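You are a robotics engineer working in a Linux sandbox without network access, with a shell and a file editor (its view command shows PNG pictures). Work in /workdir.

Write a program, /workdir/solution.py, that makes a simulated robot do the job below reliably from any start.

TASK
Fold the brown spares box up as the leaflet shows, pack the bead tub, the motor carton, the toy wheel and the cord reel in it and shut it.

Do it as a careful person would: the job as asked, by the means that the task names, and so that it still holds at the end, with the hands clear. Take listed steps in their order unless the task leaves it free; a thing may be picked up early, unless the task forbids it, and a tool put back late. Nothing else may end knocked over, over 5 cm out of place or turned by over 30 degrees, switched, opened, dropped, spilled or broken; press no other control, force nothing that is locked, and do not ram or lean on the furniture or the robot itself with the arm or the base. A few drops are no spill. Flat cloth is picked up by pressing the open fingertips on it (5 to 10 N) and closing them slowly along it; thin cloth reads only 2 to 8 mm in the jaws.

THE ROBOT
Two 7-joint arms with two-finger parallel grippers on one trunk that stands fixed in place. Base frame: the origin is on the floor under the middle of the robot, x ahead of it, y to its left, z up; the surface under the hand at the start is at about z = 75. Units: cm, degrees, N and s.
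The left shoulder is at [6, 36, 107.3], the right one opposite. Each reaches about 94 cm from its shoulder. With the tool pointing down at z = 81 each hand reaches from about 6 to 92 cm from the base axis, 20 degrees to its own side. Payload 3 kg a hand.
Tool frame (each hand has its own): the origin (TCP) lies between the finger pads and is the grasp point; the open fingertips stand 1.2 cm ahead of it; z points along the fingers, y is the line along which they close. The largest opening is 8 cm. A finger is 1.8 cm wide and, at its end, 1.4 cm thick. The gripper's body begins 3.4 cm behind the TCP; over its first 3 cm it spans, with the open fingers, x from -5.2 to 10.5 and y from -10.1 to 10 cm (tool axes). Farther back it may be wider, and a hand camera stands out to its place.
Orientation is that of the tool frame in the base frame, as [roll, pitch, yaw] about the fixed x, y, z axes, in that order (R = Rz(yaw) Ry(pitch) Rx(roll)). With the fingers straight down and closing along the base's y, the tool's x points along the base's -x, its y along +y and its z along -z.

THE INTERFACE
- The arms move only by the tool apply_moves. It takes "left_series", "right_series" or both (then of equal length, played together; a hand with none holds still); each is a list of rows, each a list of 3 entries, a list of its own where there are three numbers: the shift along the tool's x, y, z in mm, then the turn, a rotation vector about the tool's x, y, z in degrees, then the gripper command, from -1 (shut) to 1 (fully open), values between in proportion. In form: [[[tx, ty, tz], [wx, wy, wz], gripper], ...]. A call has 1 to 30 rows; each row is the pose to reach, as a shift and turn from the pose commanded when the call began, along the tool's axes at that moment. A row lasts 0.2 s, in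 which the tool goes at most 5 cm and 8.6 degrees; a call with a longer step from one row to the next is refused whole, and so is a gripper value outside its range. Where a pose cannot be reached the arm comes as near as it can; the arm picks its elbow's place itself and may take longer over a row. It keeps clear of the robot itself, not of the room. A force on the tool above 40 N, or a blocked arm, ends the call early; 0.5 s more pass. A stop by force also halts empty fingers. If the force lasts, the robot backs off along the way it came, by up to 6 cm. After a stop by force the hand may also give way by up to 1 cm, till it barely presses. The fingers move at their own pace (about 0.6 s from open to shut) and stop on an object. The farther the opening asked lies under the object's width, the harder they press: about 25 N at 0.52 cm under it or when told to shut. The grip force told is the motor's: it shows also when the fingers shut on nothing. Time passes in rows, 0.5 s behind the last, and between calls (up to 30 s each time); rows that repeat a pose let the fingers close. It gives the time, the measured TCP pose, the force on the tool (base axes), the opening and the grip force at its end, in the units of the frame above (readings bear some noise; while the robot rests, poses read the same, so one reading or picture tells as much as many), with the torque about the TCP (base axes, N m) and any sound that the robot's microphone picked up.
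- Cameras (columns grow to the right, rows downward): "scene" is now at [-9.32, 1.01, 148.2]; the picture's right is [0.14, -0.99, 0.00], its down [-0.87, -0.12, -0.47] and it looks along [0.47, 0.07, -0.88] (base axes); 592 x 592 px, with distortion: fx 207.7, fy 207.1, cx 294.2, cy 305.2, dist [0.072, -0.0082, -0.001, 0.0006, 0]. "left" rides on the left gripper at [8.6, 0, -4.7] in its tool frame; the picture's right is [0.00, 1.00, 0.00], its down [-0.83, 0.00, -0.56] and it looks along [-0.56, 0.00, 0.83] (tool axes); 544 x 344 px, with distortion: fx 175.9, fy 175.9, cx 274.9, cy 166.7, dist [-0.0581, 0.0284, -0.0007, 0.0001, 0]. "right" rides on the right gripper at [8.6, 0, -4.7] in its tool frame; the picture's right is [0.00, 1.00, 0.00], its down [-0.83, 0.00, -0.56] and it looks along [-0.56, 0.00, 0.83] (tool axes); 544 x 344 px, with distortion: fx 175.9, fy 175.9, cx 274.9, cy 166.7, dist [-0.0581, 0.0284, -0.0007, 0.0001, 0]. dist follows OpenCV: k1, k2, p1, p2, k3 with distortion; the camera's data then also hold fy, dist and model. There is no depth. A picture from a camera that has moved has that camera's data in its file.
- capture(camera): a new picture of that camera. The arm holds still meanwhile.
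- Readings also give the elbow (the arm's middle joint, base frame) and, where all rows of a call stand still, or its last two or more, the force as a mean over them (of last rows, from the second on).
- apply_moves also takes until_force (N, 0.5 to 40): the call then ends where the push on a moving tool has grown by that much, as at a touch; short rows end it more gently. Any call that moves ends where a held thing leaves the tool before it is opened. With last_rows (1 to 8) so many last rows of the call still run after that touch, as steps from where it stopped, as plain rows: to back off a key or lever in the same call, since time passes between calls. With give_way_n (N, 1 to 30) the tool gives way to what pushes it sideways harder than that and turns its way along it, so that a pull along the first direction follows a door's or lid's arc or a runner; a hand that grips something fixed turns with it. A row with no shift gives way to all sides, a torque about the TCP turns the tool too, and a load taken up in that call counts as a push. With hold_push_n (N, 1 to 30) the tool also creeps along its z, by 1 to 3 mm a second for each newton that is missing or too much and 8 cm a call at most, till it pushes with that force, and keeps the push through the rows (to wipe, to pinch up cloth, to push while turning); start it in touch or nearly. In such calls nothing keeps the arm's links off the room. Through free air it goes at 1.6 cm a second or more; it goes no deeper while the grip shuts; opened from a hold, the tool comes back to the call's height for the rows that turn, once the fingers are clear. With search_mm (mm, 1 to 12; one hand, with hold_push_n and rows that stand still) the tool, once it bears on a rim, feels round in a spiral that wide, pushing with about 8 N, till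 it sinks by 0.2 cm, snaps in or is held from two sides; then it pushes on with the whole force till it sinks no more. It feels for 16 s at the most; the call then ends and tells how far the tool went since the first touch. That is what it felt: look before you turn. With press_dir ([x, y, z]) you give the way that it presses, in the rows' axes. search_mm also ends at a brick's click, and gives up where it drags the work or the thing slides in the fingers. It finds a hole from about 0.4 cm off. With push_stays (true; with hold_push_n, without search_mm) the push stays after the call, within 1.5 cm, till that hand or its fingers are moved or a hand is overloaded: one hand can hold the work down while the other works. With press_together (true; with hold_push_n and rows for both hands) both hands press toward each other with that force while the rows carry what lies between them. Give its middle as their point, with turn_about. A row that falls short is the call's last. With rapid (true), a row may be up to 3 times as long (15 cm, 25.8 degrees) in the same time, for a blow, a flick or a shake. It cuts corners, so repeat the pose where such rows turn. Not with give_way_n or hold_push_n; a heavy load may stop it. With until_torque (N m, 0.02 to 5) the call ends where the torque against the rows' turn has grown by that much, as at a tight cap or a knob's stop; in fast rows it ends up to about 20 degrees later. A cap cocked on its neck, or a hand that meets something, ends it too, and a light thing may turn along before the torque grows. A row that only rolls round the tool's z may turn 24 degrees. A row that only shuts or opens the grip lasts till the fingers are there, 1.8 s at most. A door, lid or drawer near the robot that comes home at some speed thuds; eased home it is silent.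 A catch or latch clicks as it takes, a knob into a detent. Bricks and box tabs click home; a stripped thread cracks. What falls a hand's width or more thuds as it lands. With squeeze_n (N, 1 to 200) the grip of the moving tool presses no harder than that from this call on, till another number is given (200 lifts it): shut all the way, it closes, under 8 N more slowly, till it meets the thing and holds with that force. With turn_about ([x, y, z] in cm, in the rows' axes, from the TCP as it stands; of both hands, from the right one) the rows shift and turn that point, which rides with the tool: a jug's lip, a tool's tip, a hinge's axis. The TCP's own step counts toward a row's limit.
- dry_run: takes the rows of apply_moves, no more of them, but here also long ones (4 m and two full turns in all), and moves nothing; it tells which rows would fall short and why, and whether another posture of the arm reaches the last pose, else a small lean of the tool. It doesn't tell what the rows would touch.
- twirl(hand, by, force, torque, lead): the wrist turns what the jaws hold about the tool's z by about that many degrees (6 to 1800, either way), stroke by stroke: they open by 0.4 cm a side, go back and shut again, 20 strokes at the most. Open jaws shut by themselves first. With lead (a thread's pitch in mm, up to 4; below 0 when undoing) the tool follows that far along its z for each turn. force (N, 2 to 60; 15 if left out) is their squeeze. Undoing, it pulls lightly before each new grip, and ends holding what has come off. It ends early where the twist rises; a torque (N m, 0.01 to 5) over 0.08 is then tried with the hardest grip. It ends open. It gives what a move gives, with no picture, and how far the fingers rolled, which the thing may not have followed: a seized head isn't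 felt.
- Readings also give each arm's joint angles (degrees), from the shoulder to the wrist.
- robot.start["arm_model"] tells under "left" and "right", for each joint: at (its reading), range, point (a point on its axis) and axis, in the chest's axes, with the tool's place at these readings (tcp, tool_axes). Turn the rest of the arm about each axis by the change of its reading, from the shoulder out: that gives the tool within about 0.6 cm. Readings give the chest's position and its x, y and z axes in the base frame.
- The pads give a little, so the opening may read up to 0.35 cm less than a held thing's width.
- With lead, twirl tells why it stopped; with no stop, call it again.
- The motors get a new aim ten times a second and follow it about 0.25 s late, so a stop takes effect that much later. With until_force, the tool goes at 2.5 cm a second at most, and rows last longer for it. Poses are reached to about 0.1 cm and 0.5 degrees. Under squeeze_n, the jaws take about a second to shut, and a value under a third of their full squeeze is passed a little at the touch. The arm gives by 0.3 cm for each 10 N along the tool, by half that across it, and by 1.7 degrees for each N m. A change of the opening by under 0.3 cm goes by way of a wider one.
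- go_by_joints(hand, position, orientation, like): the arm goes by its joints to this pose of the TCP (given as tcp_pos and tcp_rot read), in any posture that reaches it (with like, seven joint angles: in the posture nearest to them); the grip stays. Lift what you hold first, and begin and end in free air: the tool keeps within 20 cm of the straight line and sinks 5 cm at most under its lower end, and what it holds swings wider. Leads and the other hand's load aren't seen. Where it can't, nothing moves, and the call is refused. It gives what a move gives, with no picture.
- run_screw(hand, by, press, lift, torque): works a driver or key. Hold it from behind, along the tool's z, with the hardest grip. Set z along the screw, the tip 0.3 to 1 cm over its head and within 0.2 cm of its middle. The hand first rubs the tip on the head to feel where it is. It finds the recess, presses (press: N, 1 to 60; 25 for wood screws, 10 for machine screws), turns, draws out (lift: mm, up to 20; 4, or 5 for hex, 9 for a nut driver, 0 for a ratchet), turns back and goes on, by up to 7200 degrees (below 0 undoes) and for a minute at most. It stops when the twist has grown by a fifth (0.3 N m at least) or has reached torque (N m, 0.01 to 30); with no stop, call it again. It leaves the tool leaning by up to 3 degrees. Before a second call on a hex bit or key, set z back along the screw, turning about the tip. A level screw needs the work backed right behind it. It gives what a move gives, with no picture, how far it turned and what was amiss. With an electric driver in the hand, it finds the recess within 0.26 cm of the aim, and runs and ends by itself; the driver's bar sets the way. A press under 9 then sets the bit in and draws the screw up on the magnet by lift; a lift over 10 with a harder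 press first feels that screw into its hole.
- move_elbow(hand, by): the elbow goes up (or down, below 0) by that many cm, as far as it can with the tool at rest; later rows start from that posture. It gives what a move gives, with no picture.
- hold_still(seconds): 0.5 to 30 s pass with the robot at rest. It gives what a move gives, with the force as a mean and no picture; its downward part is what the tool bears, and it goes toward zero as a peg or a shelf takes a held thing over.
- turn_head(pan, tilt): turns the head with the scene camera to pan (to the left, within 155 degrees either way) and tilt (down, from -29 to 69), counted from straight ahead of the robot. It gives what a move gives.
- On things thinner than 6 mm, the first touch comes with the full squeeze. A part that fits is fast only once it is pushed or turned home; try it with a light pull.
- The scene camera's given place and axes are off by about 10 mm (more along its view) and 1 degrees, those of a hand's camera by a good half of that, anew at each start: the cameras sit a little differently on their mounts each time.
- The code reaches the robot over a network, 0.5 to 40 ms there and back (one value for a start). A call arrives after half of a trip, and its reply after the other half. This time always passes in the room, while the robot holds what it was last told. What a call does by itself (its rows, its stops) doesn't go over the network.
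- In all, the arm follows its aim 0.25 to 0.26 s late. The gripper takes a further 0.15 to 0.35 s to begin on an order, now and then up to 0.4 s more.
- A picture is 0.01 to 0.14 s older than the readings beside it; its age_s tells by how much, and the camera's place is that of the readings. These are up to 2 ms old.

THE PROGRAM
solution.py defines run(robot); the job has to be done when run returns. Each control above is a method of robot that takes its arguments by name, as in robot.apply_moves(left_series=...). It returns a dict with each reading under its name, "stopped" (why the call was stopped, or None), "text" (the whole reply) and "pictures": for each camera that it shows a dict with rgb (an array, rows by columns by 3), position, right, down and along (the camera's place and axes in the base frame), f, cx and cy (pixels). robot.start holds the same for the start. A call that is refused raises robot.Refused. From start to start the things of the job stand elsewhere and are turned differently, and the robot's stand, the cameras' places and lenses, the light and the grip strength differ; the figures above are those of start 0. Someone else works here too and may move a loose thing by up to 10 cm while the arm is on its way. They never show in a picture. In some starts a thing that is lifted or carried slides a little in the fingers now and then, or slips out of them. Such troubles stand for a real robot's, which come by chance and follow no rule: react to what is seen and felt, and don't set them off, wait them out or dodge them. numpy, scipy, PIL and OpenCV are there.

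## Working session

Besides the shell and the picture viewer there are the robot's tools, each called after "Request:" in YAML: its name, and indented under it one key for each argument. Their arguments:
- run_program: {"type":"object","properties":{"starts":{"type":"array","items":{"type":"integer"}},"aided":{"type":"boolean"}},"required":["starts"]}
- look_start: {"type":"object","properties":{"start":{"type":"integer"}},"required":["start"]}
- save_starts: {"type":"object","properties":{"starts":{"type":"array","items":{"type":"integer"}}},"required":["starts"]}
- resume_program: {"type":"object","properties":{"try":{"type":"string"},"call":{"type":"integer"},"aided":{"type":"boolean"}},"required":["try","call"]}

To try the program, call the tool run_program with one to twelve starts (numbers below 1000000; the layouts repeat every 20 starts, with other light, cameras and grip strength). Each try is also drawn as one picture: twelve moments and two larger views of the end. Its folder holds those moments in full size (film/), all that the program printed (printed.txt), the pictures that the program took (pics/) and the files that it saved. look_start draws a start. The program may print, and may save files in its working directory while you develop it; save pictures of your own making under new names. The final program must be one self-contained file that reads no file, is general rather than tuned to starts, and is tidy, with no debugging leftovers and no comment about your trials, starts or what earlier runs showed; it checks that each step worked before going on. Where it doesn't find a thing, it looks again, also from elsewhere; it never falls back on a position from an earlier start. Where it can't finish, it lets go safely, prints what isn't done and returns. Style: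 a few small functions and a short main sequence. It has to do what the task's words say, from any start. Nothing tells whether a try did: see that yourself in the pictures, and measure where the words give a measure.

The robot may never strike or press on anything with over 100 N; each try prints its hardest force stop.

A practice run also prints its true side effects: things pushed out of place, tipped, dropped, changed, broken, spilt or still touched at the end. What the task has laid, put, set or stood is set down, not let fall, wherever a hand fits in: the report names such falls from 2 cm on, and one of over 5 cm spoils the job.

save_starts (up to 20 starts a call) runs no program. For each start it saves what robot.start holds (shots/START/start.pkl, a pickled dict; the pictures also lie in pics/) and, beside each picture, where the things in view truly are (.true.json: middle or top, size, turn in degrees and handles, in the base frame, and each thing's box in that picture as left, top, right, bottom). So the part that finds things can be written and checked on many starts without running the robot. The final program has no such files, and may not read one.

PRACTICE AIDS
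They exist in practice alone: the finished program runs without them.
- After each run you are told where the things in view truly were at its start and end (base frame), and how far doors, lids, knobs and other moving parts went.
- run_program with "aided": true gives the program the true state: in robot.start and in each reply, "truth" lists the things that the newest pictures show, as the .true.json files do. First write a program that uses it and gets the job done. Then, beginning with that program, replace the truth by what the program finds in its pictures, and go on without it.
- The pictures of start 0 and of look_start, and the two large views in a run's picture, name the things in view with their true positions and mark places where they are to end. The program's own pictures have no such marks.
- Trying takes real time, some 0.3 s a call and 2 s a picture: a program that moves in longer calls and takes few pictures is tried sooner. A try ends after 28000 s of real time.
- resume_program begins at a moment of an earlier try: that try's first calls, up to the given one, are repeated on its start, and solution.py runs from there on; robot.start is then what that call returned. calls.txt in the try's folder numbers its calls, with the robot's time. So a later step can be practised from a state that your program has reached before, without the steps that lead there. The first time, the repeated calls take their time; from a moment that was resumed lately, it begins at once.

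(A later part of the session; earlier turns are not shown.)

```bash
cd /workdir && ls && wc -l src/*.py && cat build.py && cat src/a_head.py src/d_arms.py
```

```text
base.py
build.py
core.py
dbg.py
e1.py
e2.py
e3.py
e4.py
e5.py
e6.py
edge0.py
edges.json
geo.py
k1.py
k2.py
kin.py
lg.sh
lib.py
m.py
pics
poses.json
runs
shots
show.py
solution.py
src
src_076
src_080
start0
steps.py
steps_old.py
t1.py
t10.py
t11.py
t2.py
t3.py
t4.py
t5.py
t6.py
t7.py
t8.py
t9.py
v
  134 src/a_head.py
  169 src/b_vision.py
   50 src/c_things.py
  174 src/d_arms.py
  412 src/e_fold.py
  177 src/f_pack.py
   58 src/g_main.py
 1174 total
# build.py [final | quiet | RUN CALL 'job body']
import sys,glob
src=''.join(open(f).read() for f in sorted(glob.glob('/workdir/src/*.py')))
a=sys.argv[1:]
if a[:1]!=['final']:
    src+=open('/workdir/dbg.py').read()
    if a[:1]==['quiet']: src+='VERBOSE=False\n'
    elif a:
        log=open(glob.glob(f'/workdir/runs/{a[0]}*/**/log.txt',recursive=True)[0]).read().split('\n')
        st=[l.split() for l in log if l.startswith('@@') and int(l.split()[1])<=int(a[1])][-1]
        src+=f"STATE={st[2]!r}; CALL={a[1]}\n"
        if a[2].startswith('@'):   # @first_step[:last_step]
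            f,_,t=a[2][1:].partition(':')
            src+=f"N=[s[0].__name__ for s in STEPS]; STEPS=STEPS[N.index({f!r}):{'N.index(%r)+1'%t if t else ''}]\nsurvey=restore\n"
        else:
            src+="def _run(robot):\n    arms=Arms(robot); box=restore(arms)\n"+''.join('    '+l+'\n' for l in a[2].split('\n'))
open('/workdir/solution.py','w').write(src); compile(src,'s','exec')
"""Fold the spares box as its leaflet shows, pack the four things in it and shut it.

Box frame: origin on the bench under the middle of the floor, v toward the lid, u across
(toward the robot while the lid points sideways). Units are cm and degrees.
"""
import re
from contextlib import suppress

import cv2
import numpy as np
from scipy.optimize import least_squares
from scipy.spatial.transform import Rotation

U, V, UP = np.eye(3)
HANDS = {'left': 1, 'right': -1}
BENCH = 75.0
CARD = 0.3


class Stuck(Exception):
    """A step did not work."""


def vec(*values):
    return np.array(values if len(values) > 1 else values[0], float)


def sin(degrees):
    return np.sin(np.radians(degrees))


def cos(degrees):
    return np.cos(np.radians(degrees))


def rot(axis, degrees):
    cross = np.cross(np.eye(3), axis)
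    return np.eye(3) + sin(degrees) * cross + (1 - cos(degrees)) * cross @ cross


def frame(z, x):
    """Tool axes with the fingers along z and the camera toward x."""
    y = np.cross(z, x) / np.linalg.norm(np.cross(z, x))
    return np.column_stack([np.cross(y, z), y, z])


def span(first, last, step=6):
    return np.linspace(first, last, int(abs(last - first) / step) + 2)


def expect(condition, trouble):
    if not condition:
        raise Stuck(trouble)


# ---------------------------------------------------------------- the box

def both_halves(*corners):
    return [(-u, v) for u, v in corners[::-1]] + list(corners)


def die_cut():
    """name: (parent, point on the crease, direction away from it, outline), in the flat."""
    panels = {
        'floor': (None, None, None, both_halves((8.65, -8.15), (8.65, 8.17))),
        'front': ('floor', (0, -8.15), -V, both_halves((8.5, -8.15), (8.5, -13.45))),
        'top': ('front', (0, -13.45), -V, both_halves((8.35, -13.45), (8.35, -14.12))),
        'inner': ('top', (0, -14.12), -V, both_halves((8.35, -14.12), (8.05, -19.25))),
        'back': ('floor', (0, 8.17), V, both_halves((8.5, 8.17), (8.5, 13.47))),
        'lid': ('back', (0, 13.47), V, both_halves((8.2, 13.47), (8.2, 28.78))),
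        'flap': ('lid', (0, 28.78), V, both_halves((7.7, 28.78), (6.5, 33.15)))}
    for s in (1, -1):
        side = [(8.65, -7.82), (13.95, -7.82), (13.95, 7.82), (8.65, 7.82)]
        ear = [(8.8, 7.82), (13.75, 7.82), (13.75, 11.9), (12.8, 13.8), (8.8, 13.8)]
        wing = [(8.2, 13.9), (9.9, 14.9), (11.3, 16.5), (12.6, 18.9), (12.6, 26.3), (8.2, 28)]
        panels['side', s] = ('floor', (8.65 * s, 0), s * U, [(u * s, v) for u, v in side])
        panels['wing', s] = ('lid', (8.2 * s, 0), s * U, [(u * s, v) for u, v in wing])
        for e in (1, -1):
            panels['ear', s, e] = (('side', s), (0, 7.82 * e), e * V,
                                   [(u * s, v * e) for u, v in ear])
    return panels


PANELS = die_cut()


class Box:
    """Place and crease angles of the box; side is 1 with the lid to the robot's right."""

    def __init__(self, x, y, yaw, side, folds=None):
        self.x, self.y, self.yaw, self.side = x, y, yaw, side
        self.folds = {name: 0.0 for name in PANELS} | (folds or {})
        self.origin = vec(x, y, BENCH)
        self.axes = rot(UP, yaw) @ np.diag([-1.0, -side, 1.0])
        self.front_hand, self.lid_hand = list(HANDS)[::side]

    def at(self, x, y, yaw):
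        return Box(x, y, yaw, self.side, self.folds)

    def toward(self, goal, share):
        here, there = vec(self.x, self.y, self.yaw), vec(goal.x, goal.y, goal.yaw)
        return self.at(*here + share * (there - here))

    def folded(self, folds):
        return Box(self.x, self.y, self.yaw, self.side, self.folds | folds)

    def point(self, *uvz):
        return self.origin + vec(*uvz) @ self.axes.T

    def local(self, point):
        return (point - self.origin) @ self.axes

    def tool(self, point, z, x, opening=None):
        """Waypoint for a hand from its place and axes in the box frame."""
        return self.point(point), frame(self.axes @ z, self.axes @ x), opening

    def panel_frames(self):
        """For each panel the turn and shift that take flat points to the base frame."""
        frames = {}
        for name, (parent, crease, away, _) in PANELS.items():
            if parent is None:
                frames[name] = self.axes, self.origin
                continue
            axes, shift = frames[parent]
            pivot, turn = vec(*crease, CARD / 2), rot(np.cross(away, UP), self.folds[name])
            frames[name] = axes @ turn, shift + axes @ (pivot - turn @ pivot)
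        return frames

    def place(self, flat_points):
        """Base-frame positions of {panel: points in the flat}, in one array."""
        frames = self.panel_frames()
        return np.vstack([points @ frames[name][0].T + frames[name][1]
                          for name, points in flat_points.items()])



# ---------------------------------------------------------------- moving

class Arms:
    """Both hands. A waypoint is (point, tool axes, opening); None keeps what was there."""

    def __init__(self, robot):
        self.robot, self.readings = robot, dict(robot.start)
        self.aim = {hand: (*self.pose(hand), self.width(hand)) for hand in HANDS}
        self.tints, self.mounts = {}, {hand: np.zeros(6) for hand in HANDS}
        self.bench_edge, self.heard = None, ''

    def pose(self, hand):
        turn = Rotation.from_euler('xyz', self.readings[hand + '_tcp_rot'], degrees=True)
        return vec(self.readings[hand + '_tcp_pos']), turn.as_matrix()

    def width(self, hand):
        return min(self.readings[hand + '_width'], 8)

    def force(self, hand):
        return vec(self.readings[hand + '_ft_force'])

    def note(self, reply, touching=()):
        """Take in a reply; after a stop the aims are where the hands stand."""
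        self.readings.update(reply)
        self.heard += reply['text'].partition('heard:')[2].partition('\n')[0]
        if reply['stopped']:
            for hand in HANDS if 'measured one' in reply['text'] else touching:
                self.aim[hand] = *self.pose(hand), self.aim[hand][2]
        return reply['stopped']

    def rows(self, paths, speed, turn):
        """The paths cut into steps of 0.2 s, each a waypoint for every hand that moves."""
        rows = [{hand: self.aim[hand] for hand in paths}]
        for goals in zip(*paths.values()):
            legs = {}
            for hand, goal in zip(paths, goals):
                start = rows[-1][hand]
                point, axes, opening = (a if b is None else b for a, b in zip(start, goal))
                swing = Rotation.from_matrix(start[1].T @ axes).as_rotvec(degrees=True)
                legs[hand] = start, point - start[0], swing, opening
            seconds = max(max(np.linalg.norm(shift) / speed, np.linalg.norm(swing) / turn)
                          for _, shift, swing, _ in legs.values())
            for k in np.linspace(0, 1, int(seconds / 0.2) + 2)[1:]:
                rows.append({hand: (start[0] + k * shift, start[1] @ Rotation.from_rotvec(
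                    k * swing, degrees=True).as_matrix(), opening)
                    for hand, (start, shift, swing, opening) in legs.items()})
        return rows[1:]

    def relative(self, hand, waypoint):
        (origin, axes, _), (point, new_axes, opening) = self.aim[hand], waypoint
        swing = Rotation.from_matrix(axes.T @ new_axes).as_rotvec(degrees=True)
        return [((point - origin) @ axes * 10).tolist(), swing.tolist(), float(opening / 4 - 1)]

    def move(self, paths, speed=20, turn=42, load=False, exact=True, **options):
        """Follow {hand: waypoints}. True if a touch, or the loss of a load, ended it early."""
        rows = self.rows(paths, speed, turn)
        while rows:
            batch = rows[:30]
            series = {f'{hand}_series': [self.relative(hand, row[hand]) for row in batch]
                      for hand in paths}
            self.aim.update(batch[-1])
            stopped = self.note(self.robot.apply_moves(**series, **options), paths)
            if stopped and 'left the tool' in stopped and not load:
                row = int(re.search(r'row (\d+)', stopped)[1])
                return self.move({hand: [r[hand] for r in rows[min(row, len(rows) - 1):]]
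                                  for hand in paths}, speed, turn, load, exact, **options)
            if stopped:
                expect('limit' not in stopped and 'blocked' not in stopped, 'a hand met something')
                return True
            for hand in paths:
                self.check_arrival(hand, exact)
            rows = rows[30:]
        return False

    def check_arrival(self, hand, exact):
        (point, axes), (aim_point, aim_axes, opening) = self.pose(hand), self.aim[hand]
        short = np.linalg.norm(point - aim_point) - 0.04 * np.linalg.norm(self.force(hand))
        if short > 0.8 or np.degrees(Rotation.from_matrix(axes.T @ aim_axes).magnitude()) > 7:
            self.aim[hand] = point, axes, opening
            expect(not exact, f'the {hand} arm did not reach its pose')

    def go(self, hand, *path, **options):
        return self.move({hand: path}, **options)

    def shift(self, hand, by, **options):
        return self.go(hand, (self.aim[hand][0] + by, None, None), **options)

    def grip(self, hand, opening, newtons=200):
        self.go(hand, (None, None, opening), squeeze_n=newtons)

    def wait(self, seconds):
        self.note(self.robot.hold_still(seconds=seconds))

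    def station(self, places, opening=8):
        """Take {hand: (point, camera direction)} fingers down, in the arms' natural posture."""
        self.move({hand: [(point, None, opening)] for hand, (point, _) in places.items()},
                  speed=24, exact=False)
        for hand, (point, camera) in places.items():
            axes = frame(-UP, camera)
            self.note(self.robot.go_by_joints(
                hand=hand, position=point.tolist(), like=[0, 0, 0, 130, 0, 50, 0],
                orientation=Rotation.from_matrix(axes).as_euler('xyz', degrees=True).tolist()))
            self.aim[hand] = point, axes, opening

    def rise(self, height, hands=HANDS):
        """Straight up to at least that height over the bench."""
        points = {hand: self.aim[hand][0] for hand in hands}
        self.move({hand: [(np.maximum(point, (-np.inf, -np.inf, BENCH + height)), None, None)]
                   for hand, point in points.items()}, exact=False)

    def look(self, hands=HANDS):
        views = []
        for hand in hands:
            picture = self.robot.capture(camera=hand)['pictures'][hand]
            views.append(View(picture, hand, self.tints.get(hand)))
            views[-1].mount, self.tints[hand] = self.mounts[hand], views[-1].bench_tint
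        return views


def overlook(arms, middle, height=26, apart=18):
    """A picture from each hand, the two side by side over that point."""
    arms.rise(height - 4)
    arms.station({hand: (vec(middle[0], middle[1] + s * apart, BENCH + height), -U)
                  for hand, s in HANDS.items()})
    return arms.look()


def survey(arms):
    """Find the blank and the bench's edge, and learn how the hand cameras sit."""
    for x in (38, 46, 32):
        views = overlook(arms, (x, 0), 37, 22)
        guesses = [find_blank(views, side) for side in (1, -1)]
        middle = np.mean([box.point(0, 6, 0) for box in guesses], axis=0)
        views += overlook(arms, middle - 3 * U)
        arms.move({hand: [(middle + (-5, 17 * s, 19), frame(-UP, rot(UP, -85 * s) @ -U), None)]
                   for hand, s in HANDS.items()})
        views += arms.look()
        box, _ = max((fit(views, box, calibrate=True) for box in guesses), key=lambda f: f[1])
        box, share = fit(views, box, calibrate=True)
        if share > 0.55:
            arms.mounts = {view.hand: view.mount for view in views}
            arms.bench_edge = find_edge(views[-2:])
            return box
    raise Stuck('the flat box was not found')


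def locate(arms, box, loose=()):
    """The box with its present place and crease angles, and the pictures that show it."""
    doubts = {name: 12 if name in loose else 3 for name in PANELS if name != 'floor'}
    for height in (26, 34, 30):
        views = overlook(arms, box.point(0, 6, 0) - 2 * U, height)
        found, share = fit(views, box, doubts)
        if share < 0.6:
            rough = search(views, box, 12, 1, np.arange(-90, 91, 6))
            found, share = max((found, share), fit(views, rough, doubts), key=lambda f: f[1])
        if share > 0.4:
            return found, views
    raise Stuck('the box was not found again')


def let_go(arms):
    """Set down what a hand carries, open the fingers and draw both hands back and up."""
    for hand in HANDS:
        point, axes = arms.pose(hand)
        with suppress(Stuck):
            if arms.width(hand) > 2.5 and arms.readings[hand + '_gripper_force'] > 3:
                arms.go(hand, (vec(*point[:2], BENCH + 1.5), None, None), until_force=3)
        with suppress(Stuck):
            arms.grip(hand, min(arms.width(hand) + 3.5, 8))
            arms.shift(hand, -5 * axes[:, 2], speed=5)
    with suppress(Stuck):
        arms.rise(22)
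```

```bash
cd /workdir && cat src/e_fold.py
```

```text
# ---------------------------------------------------------------- folding

def fingertips(box, point, out, lean, camera, opening=None):
    """Fingers side by side across `out`, the hand leaning that way, their lowest edge at point."""
    z, face = -out * sin(lean) - UP * cos(lean), -out * cos(lean) + UP * sin(lean)
    return box.tool(vec(point) - 1.2 * z + 0.9 * np.sign(lean) * face, z, camera * out, opening)


def levering(box, crease, out, length, angle, lean, overlap=1.3):
    """The fingers' flank under the free edge of a panel that stands at that angle."""
    z, face = -out * sin(lean) - UP * cos(lean), -out * cos(lean) + UP * sin(lean)
    along, normal = out * cos(angle) + UP * sin(angle), -out * sin(angle) + UP * cos(angle)
    tips = vec(crease) + (UP - normal) * CARD / 2
    if angle <= 90 - lean:
        tips += length * along + overlap * z
    else:
        tips += (length - overlap + np.interp(angle, (90, 140), (0, 0.18))) * along
    return box.tool(tips - 0.9 * face - 1.2 * z, z, -out)


def rolled(box, point, out, roll, opening, offset):
    """Fingers closing along `out` and rolled toward it; point lies offset from their tips' middle."""
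    z, across = out * sin(roll) - UP * cos(roll), out * cos(roll) + UP * sin(roll)
    return box.tool(vec(point) - 1.2 * z - offset * across, z, U, opening)


def moved(waypoint, by):
    return waypoint[0] + by, *waypoint[1:]


def hold_down(arms, hand, waypoint, newtons):
    arms.go(hand, moved(waypoint, 5 * UP), moved(waypoint, 0.6 * UP), speed=15)
    arms.go(hand, moved(waypoint, -0.03 * newtons * UP), speed=1.2)
    expect(arms.force(hand)[2] > 4, 'the card is not under the holding hand')


def expect_card(arms, hand, what):
    expect(0.12 < arms.width(hand) < 1.5, f'the {what} is not between the fingers')


def at_edge(arms, box):
    """The place at which one side of the blank juts out over the bench's edge."""
    return box.at(arms.bench_edge + 10.85, 6 * box.side, 0)


def lay_at_edge(arms, box):
    """Slide the blank to the edge: first under the fingertips, then exactly, between the hands."""
    def on_top(place, z, _):
        return {hand: [fingertips(place, (0, 10 + 11 * end, z - 0.1), end * V, 0, 1, 2)]
                for hand, end in ((box.front_hand, -1), (box.lid_hand, 1))}

    def between(place, z, gap):
        return {hand: [place.tool((s * (14.87 + gap), 4, z + 1.2), -UP, U, 8)]
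                for hand, s in zip(HANDS, (1, -1) if box.yaw < 0 else (-1, 1))}

    goal = at_edge(arms, box)
    there = lambda: abs(box.x - goal.x) < 0.6 and abs(box.y - goal.y) < 3 and abs(box.yaw) < 3
    for hands in (on_top, between, between, between, between):
        if there():
            break
        arms.move(hands(box, 14, 1.2))
        arms.move(hands(box, 1, 1.2))
        arms.move(hands(box, 0.15, 1), speed=2)
        arms.move(hands(box, 0.15, -0.06), speed=2)
        for k in span(0, 1, 0.15)[1:]:
            arms.move(hands(box.toward(goal, k), 0.15, -0.06), speed=6, turn=20)
        arms.move(hands(goal, 0.6, 1), speed=3)
        box, _ = locate(arms, goal)
    expect(there(), 'the flat box could not be slid to the edge')
    return box


def near_side(box, angle):
    return levering(box, (8.65, 2, 0), U, 5.32, angle, 32)


def reach_under(arms, box, held, opening):
    """One hand under the side that juts out, the other holding the blank down at that point."""
    holder, folder = box.front_hand, box.lid_hand
    arms.move({holder: [fingertips(box, (-14, -4, 12), -V, 0, 1), fingertips(box, (*held, 8), -U, 10, 1)],
               folder: [fingertips(box, (17, 2, 12), V, 0, 1), fingertips(box, (17, 2, 6), U, 32, -1)]})
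    arms.go(folder, moved(near_side(box, -2), 2 * box.axes @ U), near_side(box, -2), speed=8)
    hold_down(arms, holder, fingertips(box, (*held, CARD), -U, 10, 1, opening), 22)


def start_far_crease(arms, box):
    """Tilt the blank with its far side held down, so that this side will stand off the bench."""
    box = lay_at_edge(arms, box)
    lean = np.interp(box.x, (42, 56), (32, 40))
    tilt = lambda angle: levering(box, (-8.65, 2, 0), U, 22.62, angle, lean)
    reach_under(arms, box, (-11.5, -4), 4.4)
    arms.go(box.lid_hand, *map(tilt, span(0, 44, 3)), speed=12)
    arms.go(box.lid_hand, *map(tilt, span(42, 0, 3)), near_side(box, -2), speed=15)
    arms.shift(box.lid_hand, 4 * box.axes @ U, speed=8)
    return box


def raise_near_side(arms, box):
    """Fold the near side well past upright and hold it there, so that it springs back to upright."""
    folder, side = box.lid_hand, lambda angle: near_side(box, angle)
    reach_under(arms, box, (-7.3, 0), 8)
    arms.go(folder, *map(side, span(0, 90)), speed=8)
    arms.go(folder, *map(side, span(90, 154, 2)), speed=3)
    arms.wait(15)
    arms.go(folder, *map(side, span(154, 70)), speed=10)


def raise_far_side(arms, box):
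    """Fold the far side up against a hand behind the near one, then push the box onto the bench."""
    folder, stop = box.front_hand, box.lid_hand
    side = lambda angle: levering(box, (-8.65, 0, 0), -U, 5.32, angle, 10,
                                  np.interp(angle, (12, 25), (0.7, 1.3)))
    behind = lambda u, z: fingertips(box, (u, 3, z), U, 21, 1)
    ready = moved(side(12), -box.axes @ U)
    arms.move({stop: [behind(12.4, 10), behind(12.4, 2), behind(10.6, 1)],
               folder: [moved(ready, z * UP) for z in (10, 2, 1)]}, speed=12)
    arms.move({stop: [behind(10.6, 0.12)], folder: [ready]}, speed=3)
    arms.go(folder, *map(side, span(12, 130)), speed=8)
    arms.go(folder, *map(side, span(132, 150, 2)))
    arms.wait(15)
    arms.go(folder, *map(side, span(150, 70)), speed=10)
    arms.shift(folder, box.axes @ (-1, -4, 12))
    arms.go(stop, behind(3.6, CARD), speed=6)
    arms.shift(stop, 3 * box.axes @ U)
    return box.at(*box.point(-6.8, 0, 0)[:2], box.yaw)


def fold_ears(arms, box, end):
    """Swing both ears at one end inward."""
    folder, holder = (box.front_hand, box.lid_hand)[::-end]
    rest = lambda z: fingertips(box, (0, 20 if end < 0 else -17, z), -end * V, 0, 1, 8)
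    arms.move({folder: [fingertips(box, (0, 14 * end, 14), end * V, 0, 1)], holder: [rest(8)]})
    hold_down(arms, holder, rest(CARD), 14)
    for s in [s for s in (-end, end) if box.folds['ear', s, end] < 75]:
        def ear(angle, z=4.3, aside=0, opening=None):
            along = end * V * cos(angle) - s * U * sin(angle)
            return box.tool(vec(s * (8.65 + aside), end * 7.82, z) + 4.6 * along, -UP, along, opening)

        start = max(box.folds['ear', s, end], 0)
        arms.go(folder, ear(start, 10, 1, 4.5), ear(start, 4.3, 1), ear(start), speed=15)
        arms.grip(folder, 0)
        expect_card(arms, folder, 'ear')
        arms.go(folder, *map(ear, span(start, 135, 8)))
        box.folds['ear', s, end] = 68
        arms.go(folder, *map(ear, span(135, 152, 2)))
        arms.wait(6)
        expect_card(arms, folder, 'ear')
        box.folds['ear', s, end] = 88
        arms.go(folder, *map(ear, span(152, 88, 8)))
        arms.grip(folder, 3)
        arms.go(folder, ear(88, 10))


def fold_front_ears(arms, box):
    fold_ears(arms, box, -1)


def fold_back_ears(arms, box):
    fold_ears(arms, box, 1)


def raise_front(arms, box):
    """Lift the box by its near side, get a fingertip under the front panel and stand it up."""
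    folder, holder = box.front_hand, box.lid_hand
    wall = lambda aside, z, opening=None: box.tool((8.65 + aside, 2, z), -UP, V, opening)
    front = lambda angle: levering(box, (1, -8.15, 0), -V, 11.05, angle, 38)
    low = lambda v, z=CARD: fingertips(box, (1, v, z), -V, 38, -1, 0)
    arms.move({holder: [wall(1, 10, 4.5)], folder: [fingertips(box, (1, -20, 10), U, 0, 1, 0)]})
    arms.move({holder: [wall(0.3, 10), wall(0.3, 2.8), wall(0, 2.8)],
               folder: [low(-24, 6), low(-23), low(-23)]}, speed=15)
    arms.grip(holder, 0)
    expect_card(arms, holder, 'side wall')
    arms.go(holder, wall(0, 9), speed=8)
    arms.go(folder, low(-19.5), speed=6)
    arms.move({folder: [front(14), front(20)], holder: [wall(0, 6), wall(0, 2.6)]}, speed=5)
    arms.go(folder, *map(front, span(20, 90)), speed=10)
    arms.go(folder, *map(front, span(90, 30)), speed=12)
    arms.shift(folder, -4 * box.axes @ V)
    arms.grip(holder, 4.5)


def forward(angle):
    """Direction of a front panel that is folded up by that angle in all."""
    return -V * cos(angle) + UP * sin(angle)


def inner_crease(front, top):
    return vec(0, -8.15, CARD / 2) + 5.3 * forward(front) + 0.67 * forward(front + top)


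def crease_inner_wall(arms, box):
    """Pinch the inner wall and bend it over, so that it will roll at its own creases."""
    hand = box.front_hand
    under = lambda angle, reach: rolled(
        box, vec(0, -8.15, CARD / 2) + reach * forward(angle), -V, -25, 3, 1.5)
    pinch = lambda front, top, angle, reach=3.2: box.tool(
        inner_crease(front, top) + reach * forward(angle), -forward(angle), U)
    lid = fingertips(box, (0, 22, CARD), V, 15, 1, 8)
    arms.move({hand: [moved(under(33, 9.3), box.axes @ by) for by in ((0, -3, 6), (0, -1, 0))],
               box.lid_hand: [moved(lid, 10 * UP)] * 2})
    hold_down(arms, box.lid_hand, lid, 15)
    arms.go(hand, under(33, 10), under(45, 9.6), under(55, 9), pinch(65, 0, 65), speed=8)
    arms.grip(hand, 0)
    expect_card(arms, hand, 'inner wall')
    arms.go(hand, *[pinch(np.interp(a, (65, 100), (65, 35)), np.interp(a, (65, 80), (0, 12)), a)
                    for a in span(65, 135, 5)], speed=6, turn=25)
    arms.wait(4)
    arms.go(hand, *[pinch(40, 4, a) for a in span(130, 90, 5)])
    arms.grip(hand, 4.3)
    arms.go(hand, pinch(40, 4, 90, 8))


def seat_tabs(arms, box):
    """Squeeze the double wall to bring the tabs over their slots, then press on its top."""
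    hand = box.front_hand
    seat = lambda z, roll=0: box.tool((0, -7.82, z), -UP * cos(roll) - V * sin(roll), U, 0)
    arms.heard = ''
    for squeeze in (14, 18, 22, 22):
        arms.go(hand, *[seat(2.7)] * 6, speed=1.5, squeeze_n=squeeze)
        z = 2.0
        for roll in (2, 4, 6, 6, 8, 6):
            arms.go(hand, seat(z, roll), speed=1, turn=8, squeeze_n=4, load=True)
            if arms.heard.count('click') >= 2:
                return arms.grip(hand, 3)
            z -= min(0.25, 0.03 * (32 - arms.force(hand)[2]))
        arms.go(hand, seat(2.7), speed=3)
    raise Stuck('the tabs did not click')


def roll_front(arms, box):
    """Roll the inner wall over the ears and lock it."""
    hand, gap = box.front_hand, 4.3

    def tuck(angle):
        front, top = np.interp(angle, (85, 160), (40, 90)), np.interp(angle, (85, 160, 200, 265), (3, 8, 13, 70))
        roll, normal = np.interp(angle, (190, 240), (-20, 0)), forward(angle - 90)
        point = inner_crease(front, top) + 3.5 * forward(angle) + normal * CARD / 2
        if angle < 200:
            point += 0.7 * abs(normal @ forward(roll)) * normal
            return rolled(box, point, -V, roll, gap, -gap / 2 - 0.7)
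        opening = min(gap, (point[1] + 8.35) / cos(roll))
        return rolled(box, point, -V, roll, opening, -opening / 2)

    crease_inner_wall(arms, box)
    arms.go(hand, *[moved(tuck(85), box.axes @ (0, -2, z)) for z in (5, 0)], speed=15)
    arms.go(hand, *map(tuck, span(85, 265, 4)), speed=5)
    arms.shift(box.lid_hand, 3 * UP)
    seat_tabs(arms, box)


def front_wall(box, z=1.85, opening=None, pitch=0):
    """The hand astride the finished front wall, with the tray pitched about that wall's foot."""
    turn = rot(U, pitch)
    return box.tool(vec(0, -8.3, 0) + turn @ (0, 0.48, z), turn @ -UP, U, opening)


def hold_front_wall(arms, box):
    """The palm presses on the wall and the fingers only flank it: a pinch would lift the tabs out."""
    hand = box.front_hand
    arms.go(hand, front_wall(box, 11, 3.5), front_wall(box, 2.9), speed=15)
    arms.go(hand, front_wall(box), speed=1.5)
    arms.grip(hand, 1.1)
    expect(arms.force(hand)[2] > 4, 'the front wall is not under the palm')


def raise_back(arms, box):
    """Tip the tray, get a fingertip under the lid and stand it up with the back wall."""
    holder, folder = box.front_hand, box.lid_hand
    low = lambda v, z=CARD: fingertips(box, (0, v, z), V, 38, -1, 0)
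    back = lambda angle: levering(box, (0, 8.17, 0), V, 24.9, angle, 38, 2)
    arms.go(folder, fingertips(box, (0, 28, 10), U, 0, 1, 0), low(36, 8), low(35.5))
    hold_front_wall(arms, box)
    arms.go(holder, front_wall(box, pitch=13))
    arms.go(folder, low(31.5), speed=8)
    arms.move({holder: [front_wall(box)], folder: [back(8)]}, speed=6)
    arms.go(folder, *map(back, span(8, 108)), speed=14)
    arms.wait(5)
    arms.go(folder, *map(back, span(108, 35)), speed=14)
    arms.shift(folder, box.axes @ (0, 4, 3))
    arms.go(folder, fingertips(box, (0, 34, 26), U, 0, 1, 6))
    arms.grip(holder, 3)


def lid_axes(slope):
    """Along the lid and out of its inner face."""
    return V * cos(slope) + UP * sin(slope), -V * sin(slope) + UP * cos(slope)


def fold_flap(arms, box):
    hand = box.lid_hand

    def flap(angle, reach, aside=0, opening=None, slope=35):
        along, inward = lid_axes(slope)
        way = lambda a: along * cos(a) + inward * sin(a)
        crease = vec(0, 8.17, CARD / 2) + 20.55 * along
        return box.tool(crease + reach * way(angle) + aside * way(angle + 90), -way(angle), U, opening)

    hold_front_wall(arms, box)
    arms.go(hand, box.tool((0, 28, 28), -UP, U), flap(45, 5, -3.6, 8, 56), flap(45, 1.3, -3.6, 8, 52))
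    arms.go(hand, *[flap(45, 1.3, -3.6, 8, slope) for slope in span(52, 35)], speed=8)
    arms.go(hand, *[flap(45, 1.5, -w / 2, w) for w in span(7.2, 0, 0.5)], *[flap(45, 1.6)] * 4)
    expect_card(arms, hand, 'flap')
    arms.go(hand, *[flap(angle, 1.6) for angle in span(45, 110)])
    arms.go(hand, *[flap(angle, 1.6, slope=38) for angle in span(110, 55)])
    arms.go(hand, *[flap(55, 1.6, slope=slope) for slope in [*span(38, 70), *span(70, 48)]], speed=14)
    arms.grip(hand, 3)
    arms.grip(box.front_hand, 3)
    arms.go(hand, flap(55, 9, slope=48))


def turn_box(arms, box, goal):
    """Slide the box round by a side wall."""
    hand = box.lid_hand
    wall = lambda place, z, opening=None: place.tool((8.65, -1.5, z), -UP, V, opening)
    arms.station({box.front_hand: (vec(goal.x - 4, 34 * box.side, BENCH + 32), -U)})
    arms.go(hand, wall(box, 26, 3), wall(box, 4.5), speed=15)
    arms.grip(hand, 0)
    expect_card(arms, hand, 'side wall')
    arms.go(hand, *[wall(box.toward(goal, k), 4.7) for k in span(0, 1, 0.15)], wall(goal, 4.5),
            speed=10, turn=30)
    expect_card(arms, hand, 'side wall')
    arms.grip(hand, 2.5)
    return goal


def turn_lid_to_robot(arms, box):
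    return turn_box(arms, box, box.at(max(arms.bench_edge + 11, 48), 0, -90 * box.side))


def turn_lid_aside(arms, box):
    return turn_box(arms, box, box.at(arms.bench_edge + 15, 0, 0))


def wing(box, s, angle, reach, aside=0, opening=None, slope=47):
    """Fingers pointing at a wing's crease from that angle."""
    along, inward = lid_axes(slope)
    way = lambda a: s * U * cos(a) + inward * sin(a)
    crease = vec(s * 8.2, 8.17, CARD / 2) + 15 * along
    return box.tool(crease + reach * way(angle) + aside * way(angle + 90), -way(angle), along, opening)


def jaws(box, s, reach, upper, gap, angle=-2):
    """Open fingers at a wing's crease, the upper one's face that far above the wing's line."""
    return wing(box, s, angle, reach + 1.2, upper - gap / 2, gap)


def fold_wing(arms, box, hand, s):
    """Swing the pinched wing in, then take it with the lid between the jaws and press it flat."""
    arms.go(hand, *[wing(box, s, angle, 1.6) for angle in [*span(28, 112), *span(112, 50)]])
    arms.go(hand, *[jaws(box, s, 0.4, 1.7, 3.4, 50)] * 4, jaws(box, s, 7, 1.7, 3.4, 50), speed=12)
    arms.go(hand, jaws(box, s, 9, 1.5, 4.2, 30), jaws(box, s, 5, 0.5, 4.2))
    arms.go(hand, *[jaws(box, s, *step) for step in (
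        (2.4, 0.5, 4.2), (1.5, 1.4, 4.2), (0.2, 2.2, 4.2), (-1, 2.3, 4.2), (-2.5, 2, 3.6))], speed=3)
    arms.go(hand, *[(jaws(box, s, -2.5, 2 - 1.6 * k, 3.6 - 2.8 * k)[0], None, 0)
                    for k in (0, 0, 0.25, 0.5, 0.75, 1, 1, 1)], squeeze_n=20)
    expect(0.42 < arms.width(hand) < 1, 'a wing is not folded flat between the fingers')
    arms.wait(1.5)
    arms.go(hand, *[jaws(box, s, -2.5, 1.6, 2)] * 3, jaws(box, s, -4.4, 1.6, 2), speed=3, squeeze_n=200)


def fold_wings(arms, box):
    """Pinch both wings and fold them one by one, while the other hand steadies the lid."""
    hands = {1: box.front_hand, -1: box.lid_hand}
    both = lambda path, **options: arms.move({hand: path(s) for s, hand in hands.items()}, **options)
    slope = box.folds['back'] + box.folds['lid'] * 2 / 3 - 2
    arms.station({hand: (box.point(s * 24, 10, 26), -U) for s, hand in hands.items()})
    both(lambda s: [wing(box, s, 45, reach, -3.6, 8, slope + 8) for reach in (6, 1.3)])
    both(lambda s: [wing(box, s, 45, 1.3, -3.6, 8, slope)], speed=6)
    both(lambda s: [wing(box, s, 45, 1.5, -w / 2, w, slope) for w in [*span(7.2, 0, 0.5), 0, 0, 0, 0]])
    for hand in HANDS:
        expect_card(arms, hand, 'wing')
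    both(lambda s: [wing(box, s, angle, 1.6) for angle in span(45, 28)], speed=6)
    for s, hand in hands.items():
        fold_wing(arms, box, hand, s)
    both(lambda s: [(jaws(box, s, -4.4 + 2 * k, 1.6 + 3.8 * k, 2 + 4.5 * k)[0], None, 6.5)
                    for k in (0, 0.3, 0.6, 1, 1, 1)])
    both(lambda s: [jaws(box, s, 5, 5.4, 6.5), moved(jaws(box, s, 9, 5.4, 6.5), 4 * UP)], speed=8)


def shut_lid(arms, box):
    """Tip the lid over with the wings inside, guide the flap behind the front wall, press down."""
    guide, pusher = box.front_hand, box.lid_hand

    def before(v, z):
        along, camera = V * sin(62) - UP * cos(62), V * cos(62) + UP * sin(62)
        return box.tool(vec(0, v, z) - 1.2 * along - 0.9 * camera, along, camera, 4)

    def behind(v, z, roll=45, outer=1):
        return rolled(box, (0, v, z), V, -roll, 8, -4 - 1.4 * outer)

    def on_lid(slope, reach):
        along, outward = lid_axes(180 - slope)
        _, v, z = vec(0, 8.17, 5.45) + reach * along - outward * CARD / 2
        return behind(v, z, np.clip(slope, 33, 45), slope > 45)

    low = lambda slope: behind(1.7, 5.6 + 6.5 * sin(slope) / cos(slope), 33, 0)
    arms.station({guide: (box.point(0, -18, 25), box.axes @ V), pusher: (box.point(0, 36, 25), box.axes @ U)})
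    arms.move({guide: [before(-13, 12), before(-10, 4.5), before(-8.4, 4.5)],
               pusher: [behind(30, 18), behind(28, 9), behind(26, 9)]}, speed=12)
    arms.go(pusher, behind(12, 9), speed=8)
    jammed = arms.go(pusher, behind(9, 9.6), on_lid(70, 4.8), on_lid(60, 5.4), on_lid(52, 5.9), on_lid(46, 6.2),
                     on_lid(44, 5.6), on_lid(38, 6.4), on_lid(33, 7), low(28), low(23), until_force=20)
    expect(not jammed, 'the wings did not go into the box')
    arms.go(guide, before(-12, 4.5), before(-12, 11), speed=8)
    arms.go(guide, before(-8.5, 11), before(-7.2, 10), before(-6.4, 9.1), before(-5.8, 8.6), speed=3)
    arms.move({guide: [before(-6.4, 7.6)], pusher: [low(11)]}, speed=1.5)
    arms.go(guide, before(-12, 8.5), speed=5)
    jammed = arms.go(pusher, low(-1.5), speed=1.5, until_force=20)
    expect(not jammed, 'the flap did not go into the box')
    arms.shift(pusher, box.axes @ (0, 2, 3), speed=6)
```

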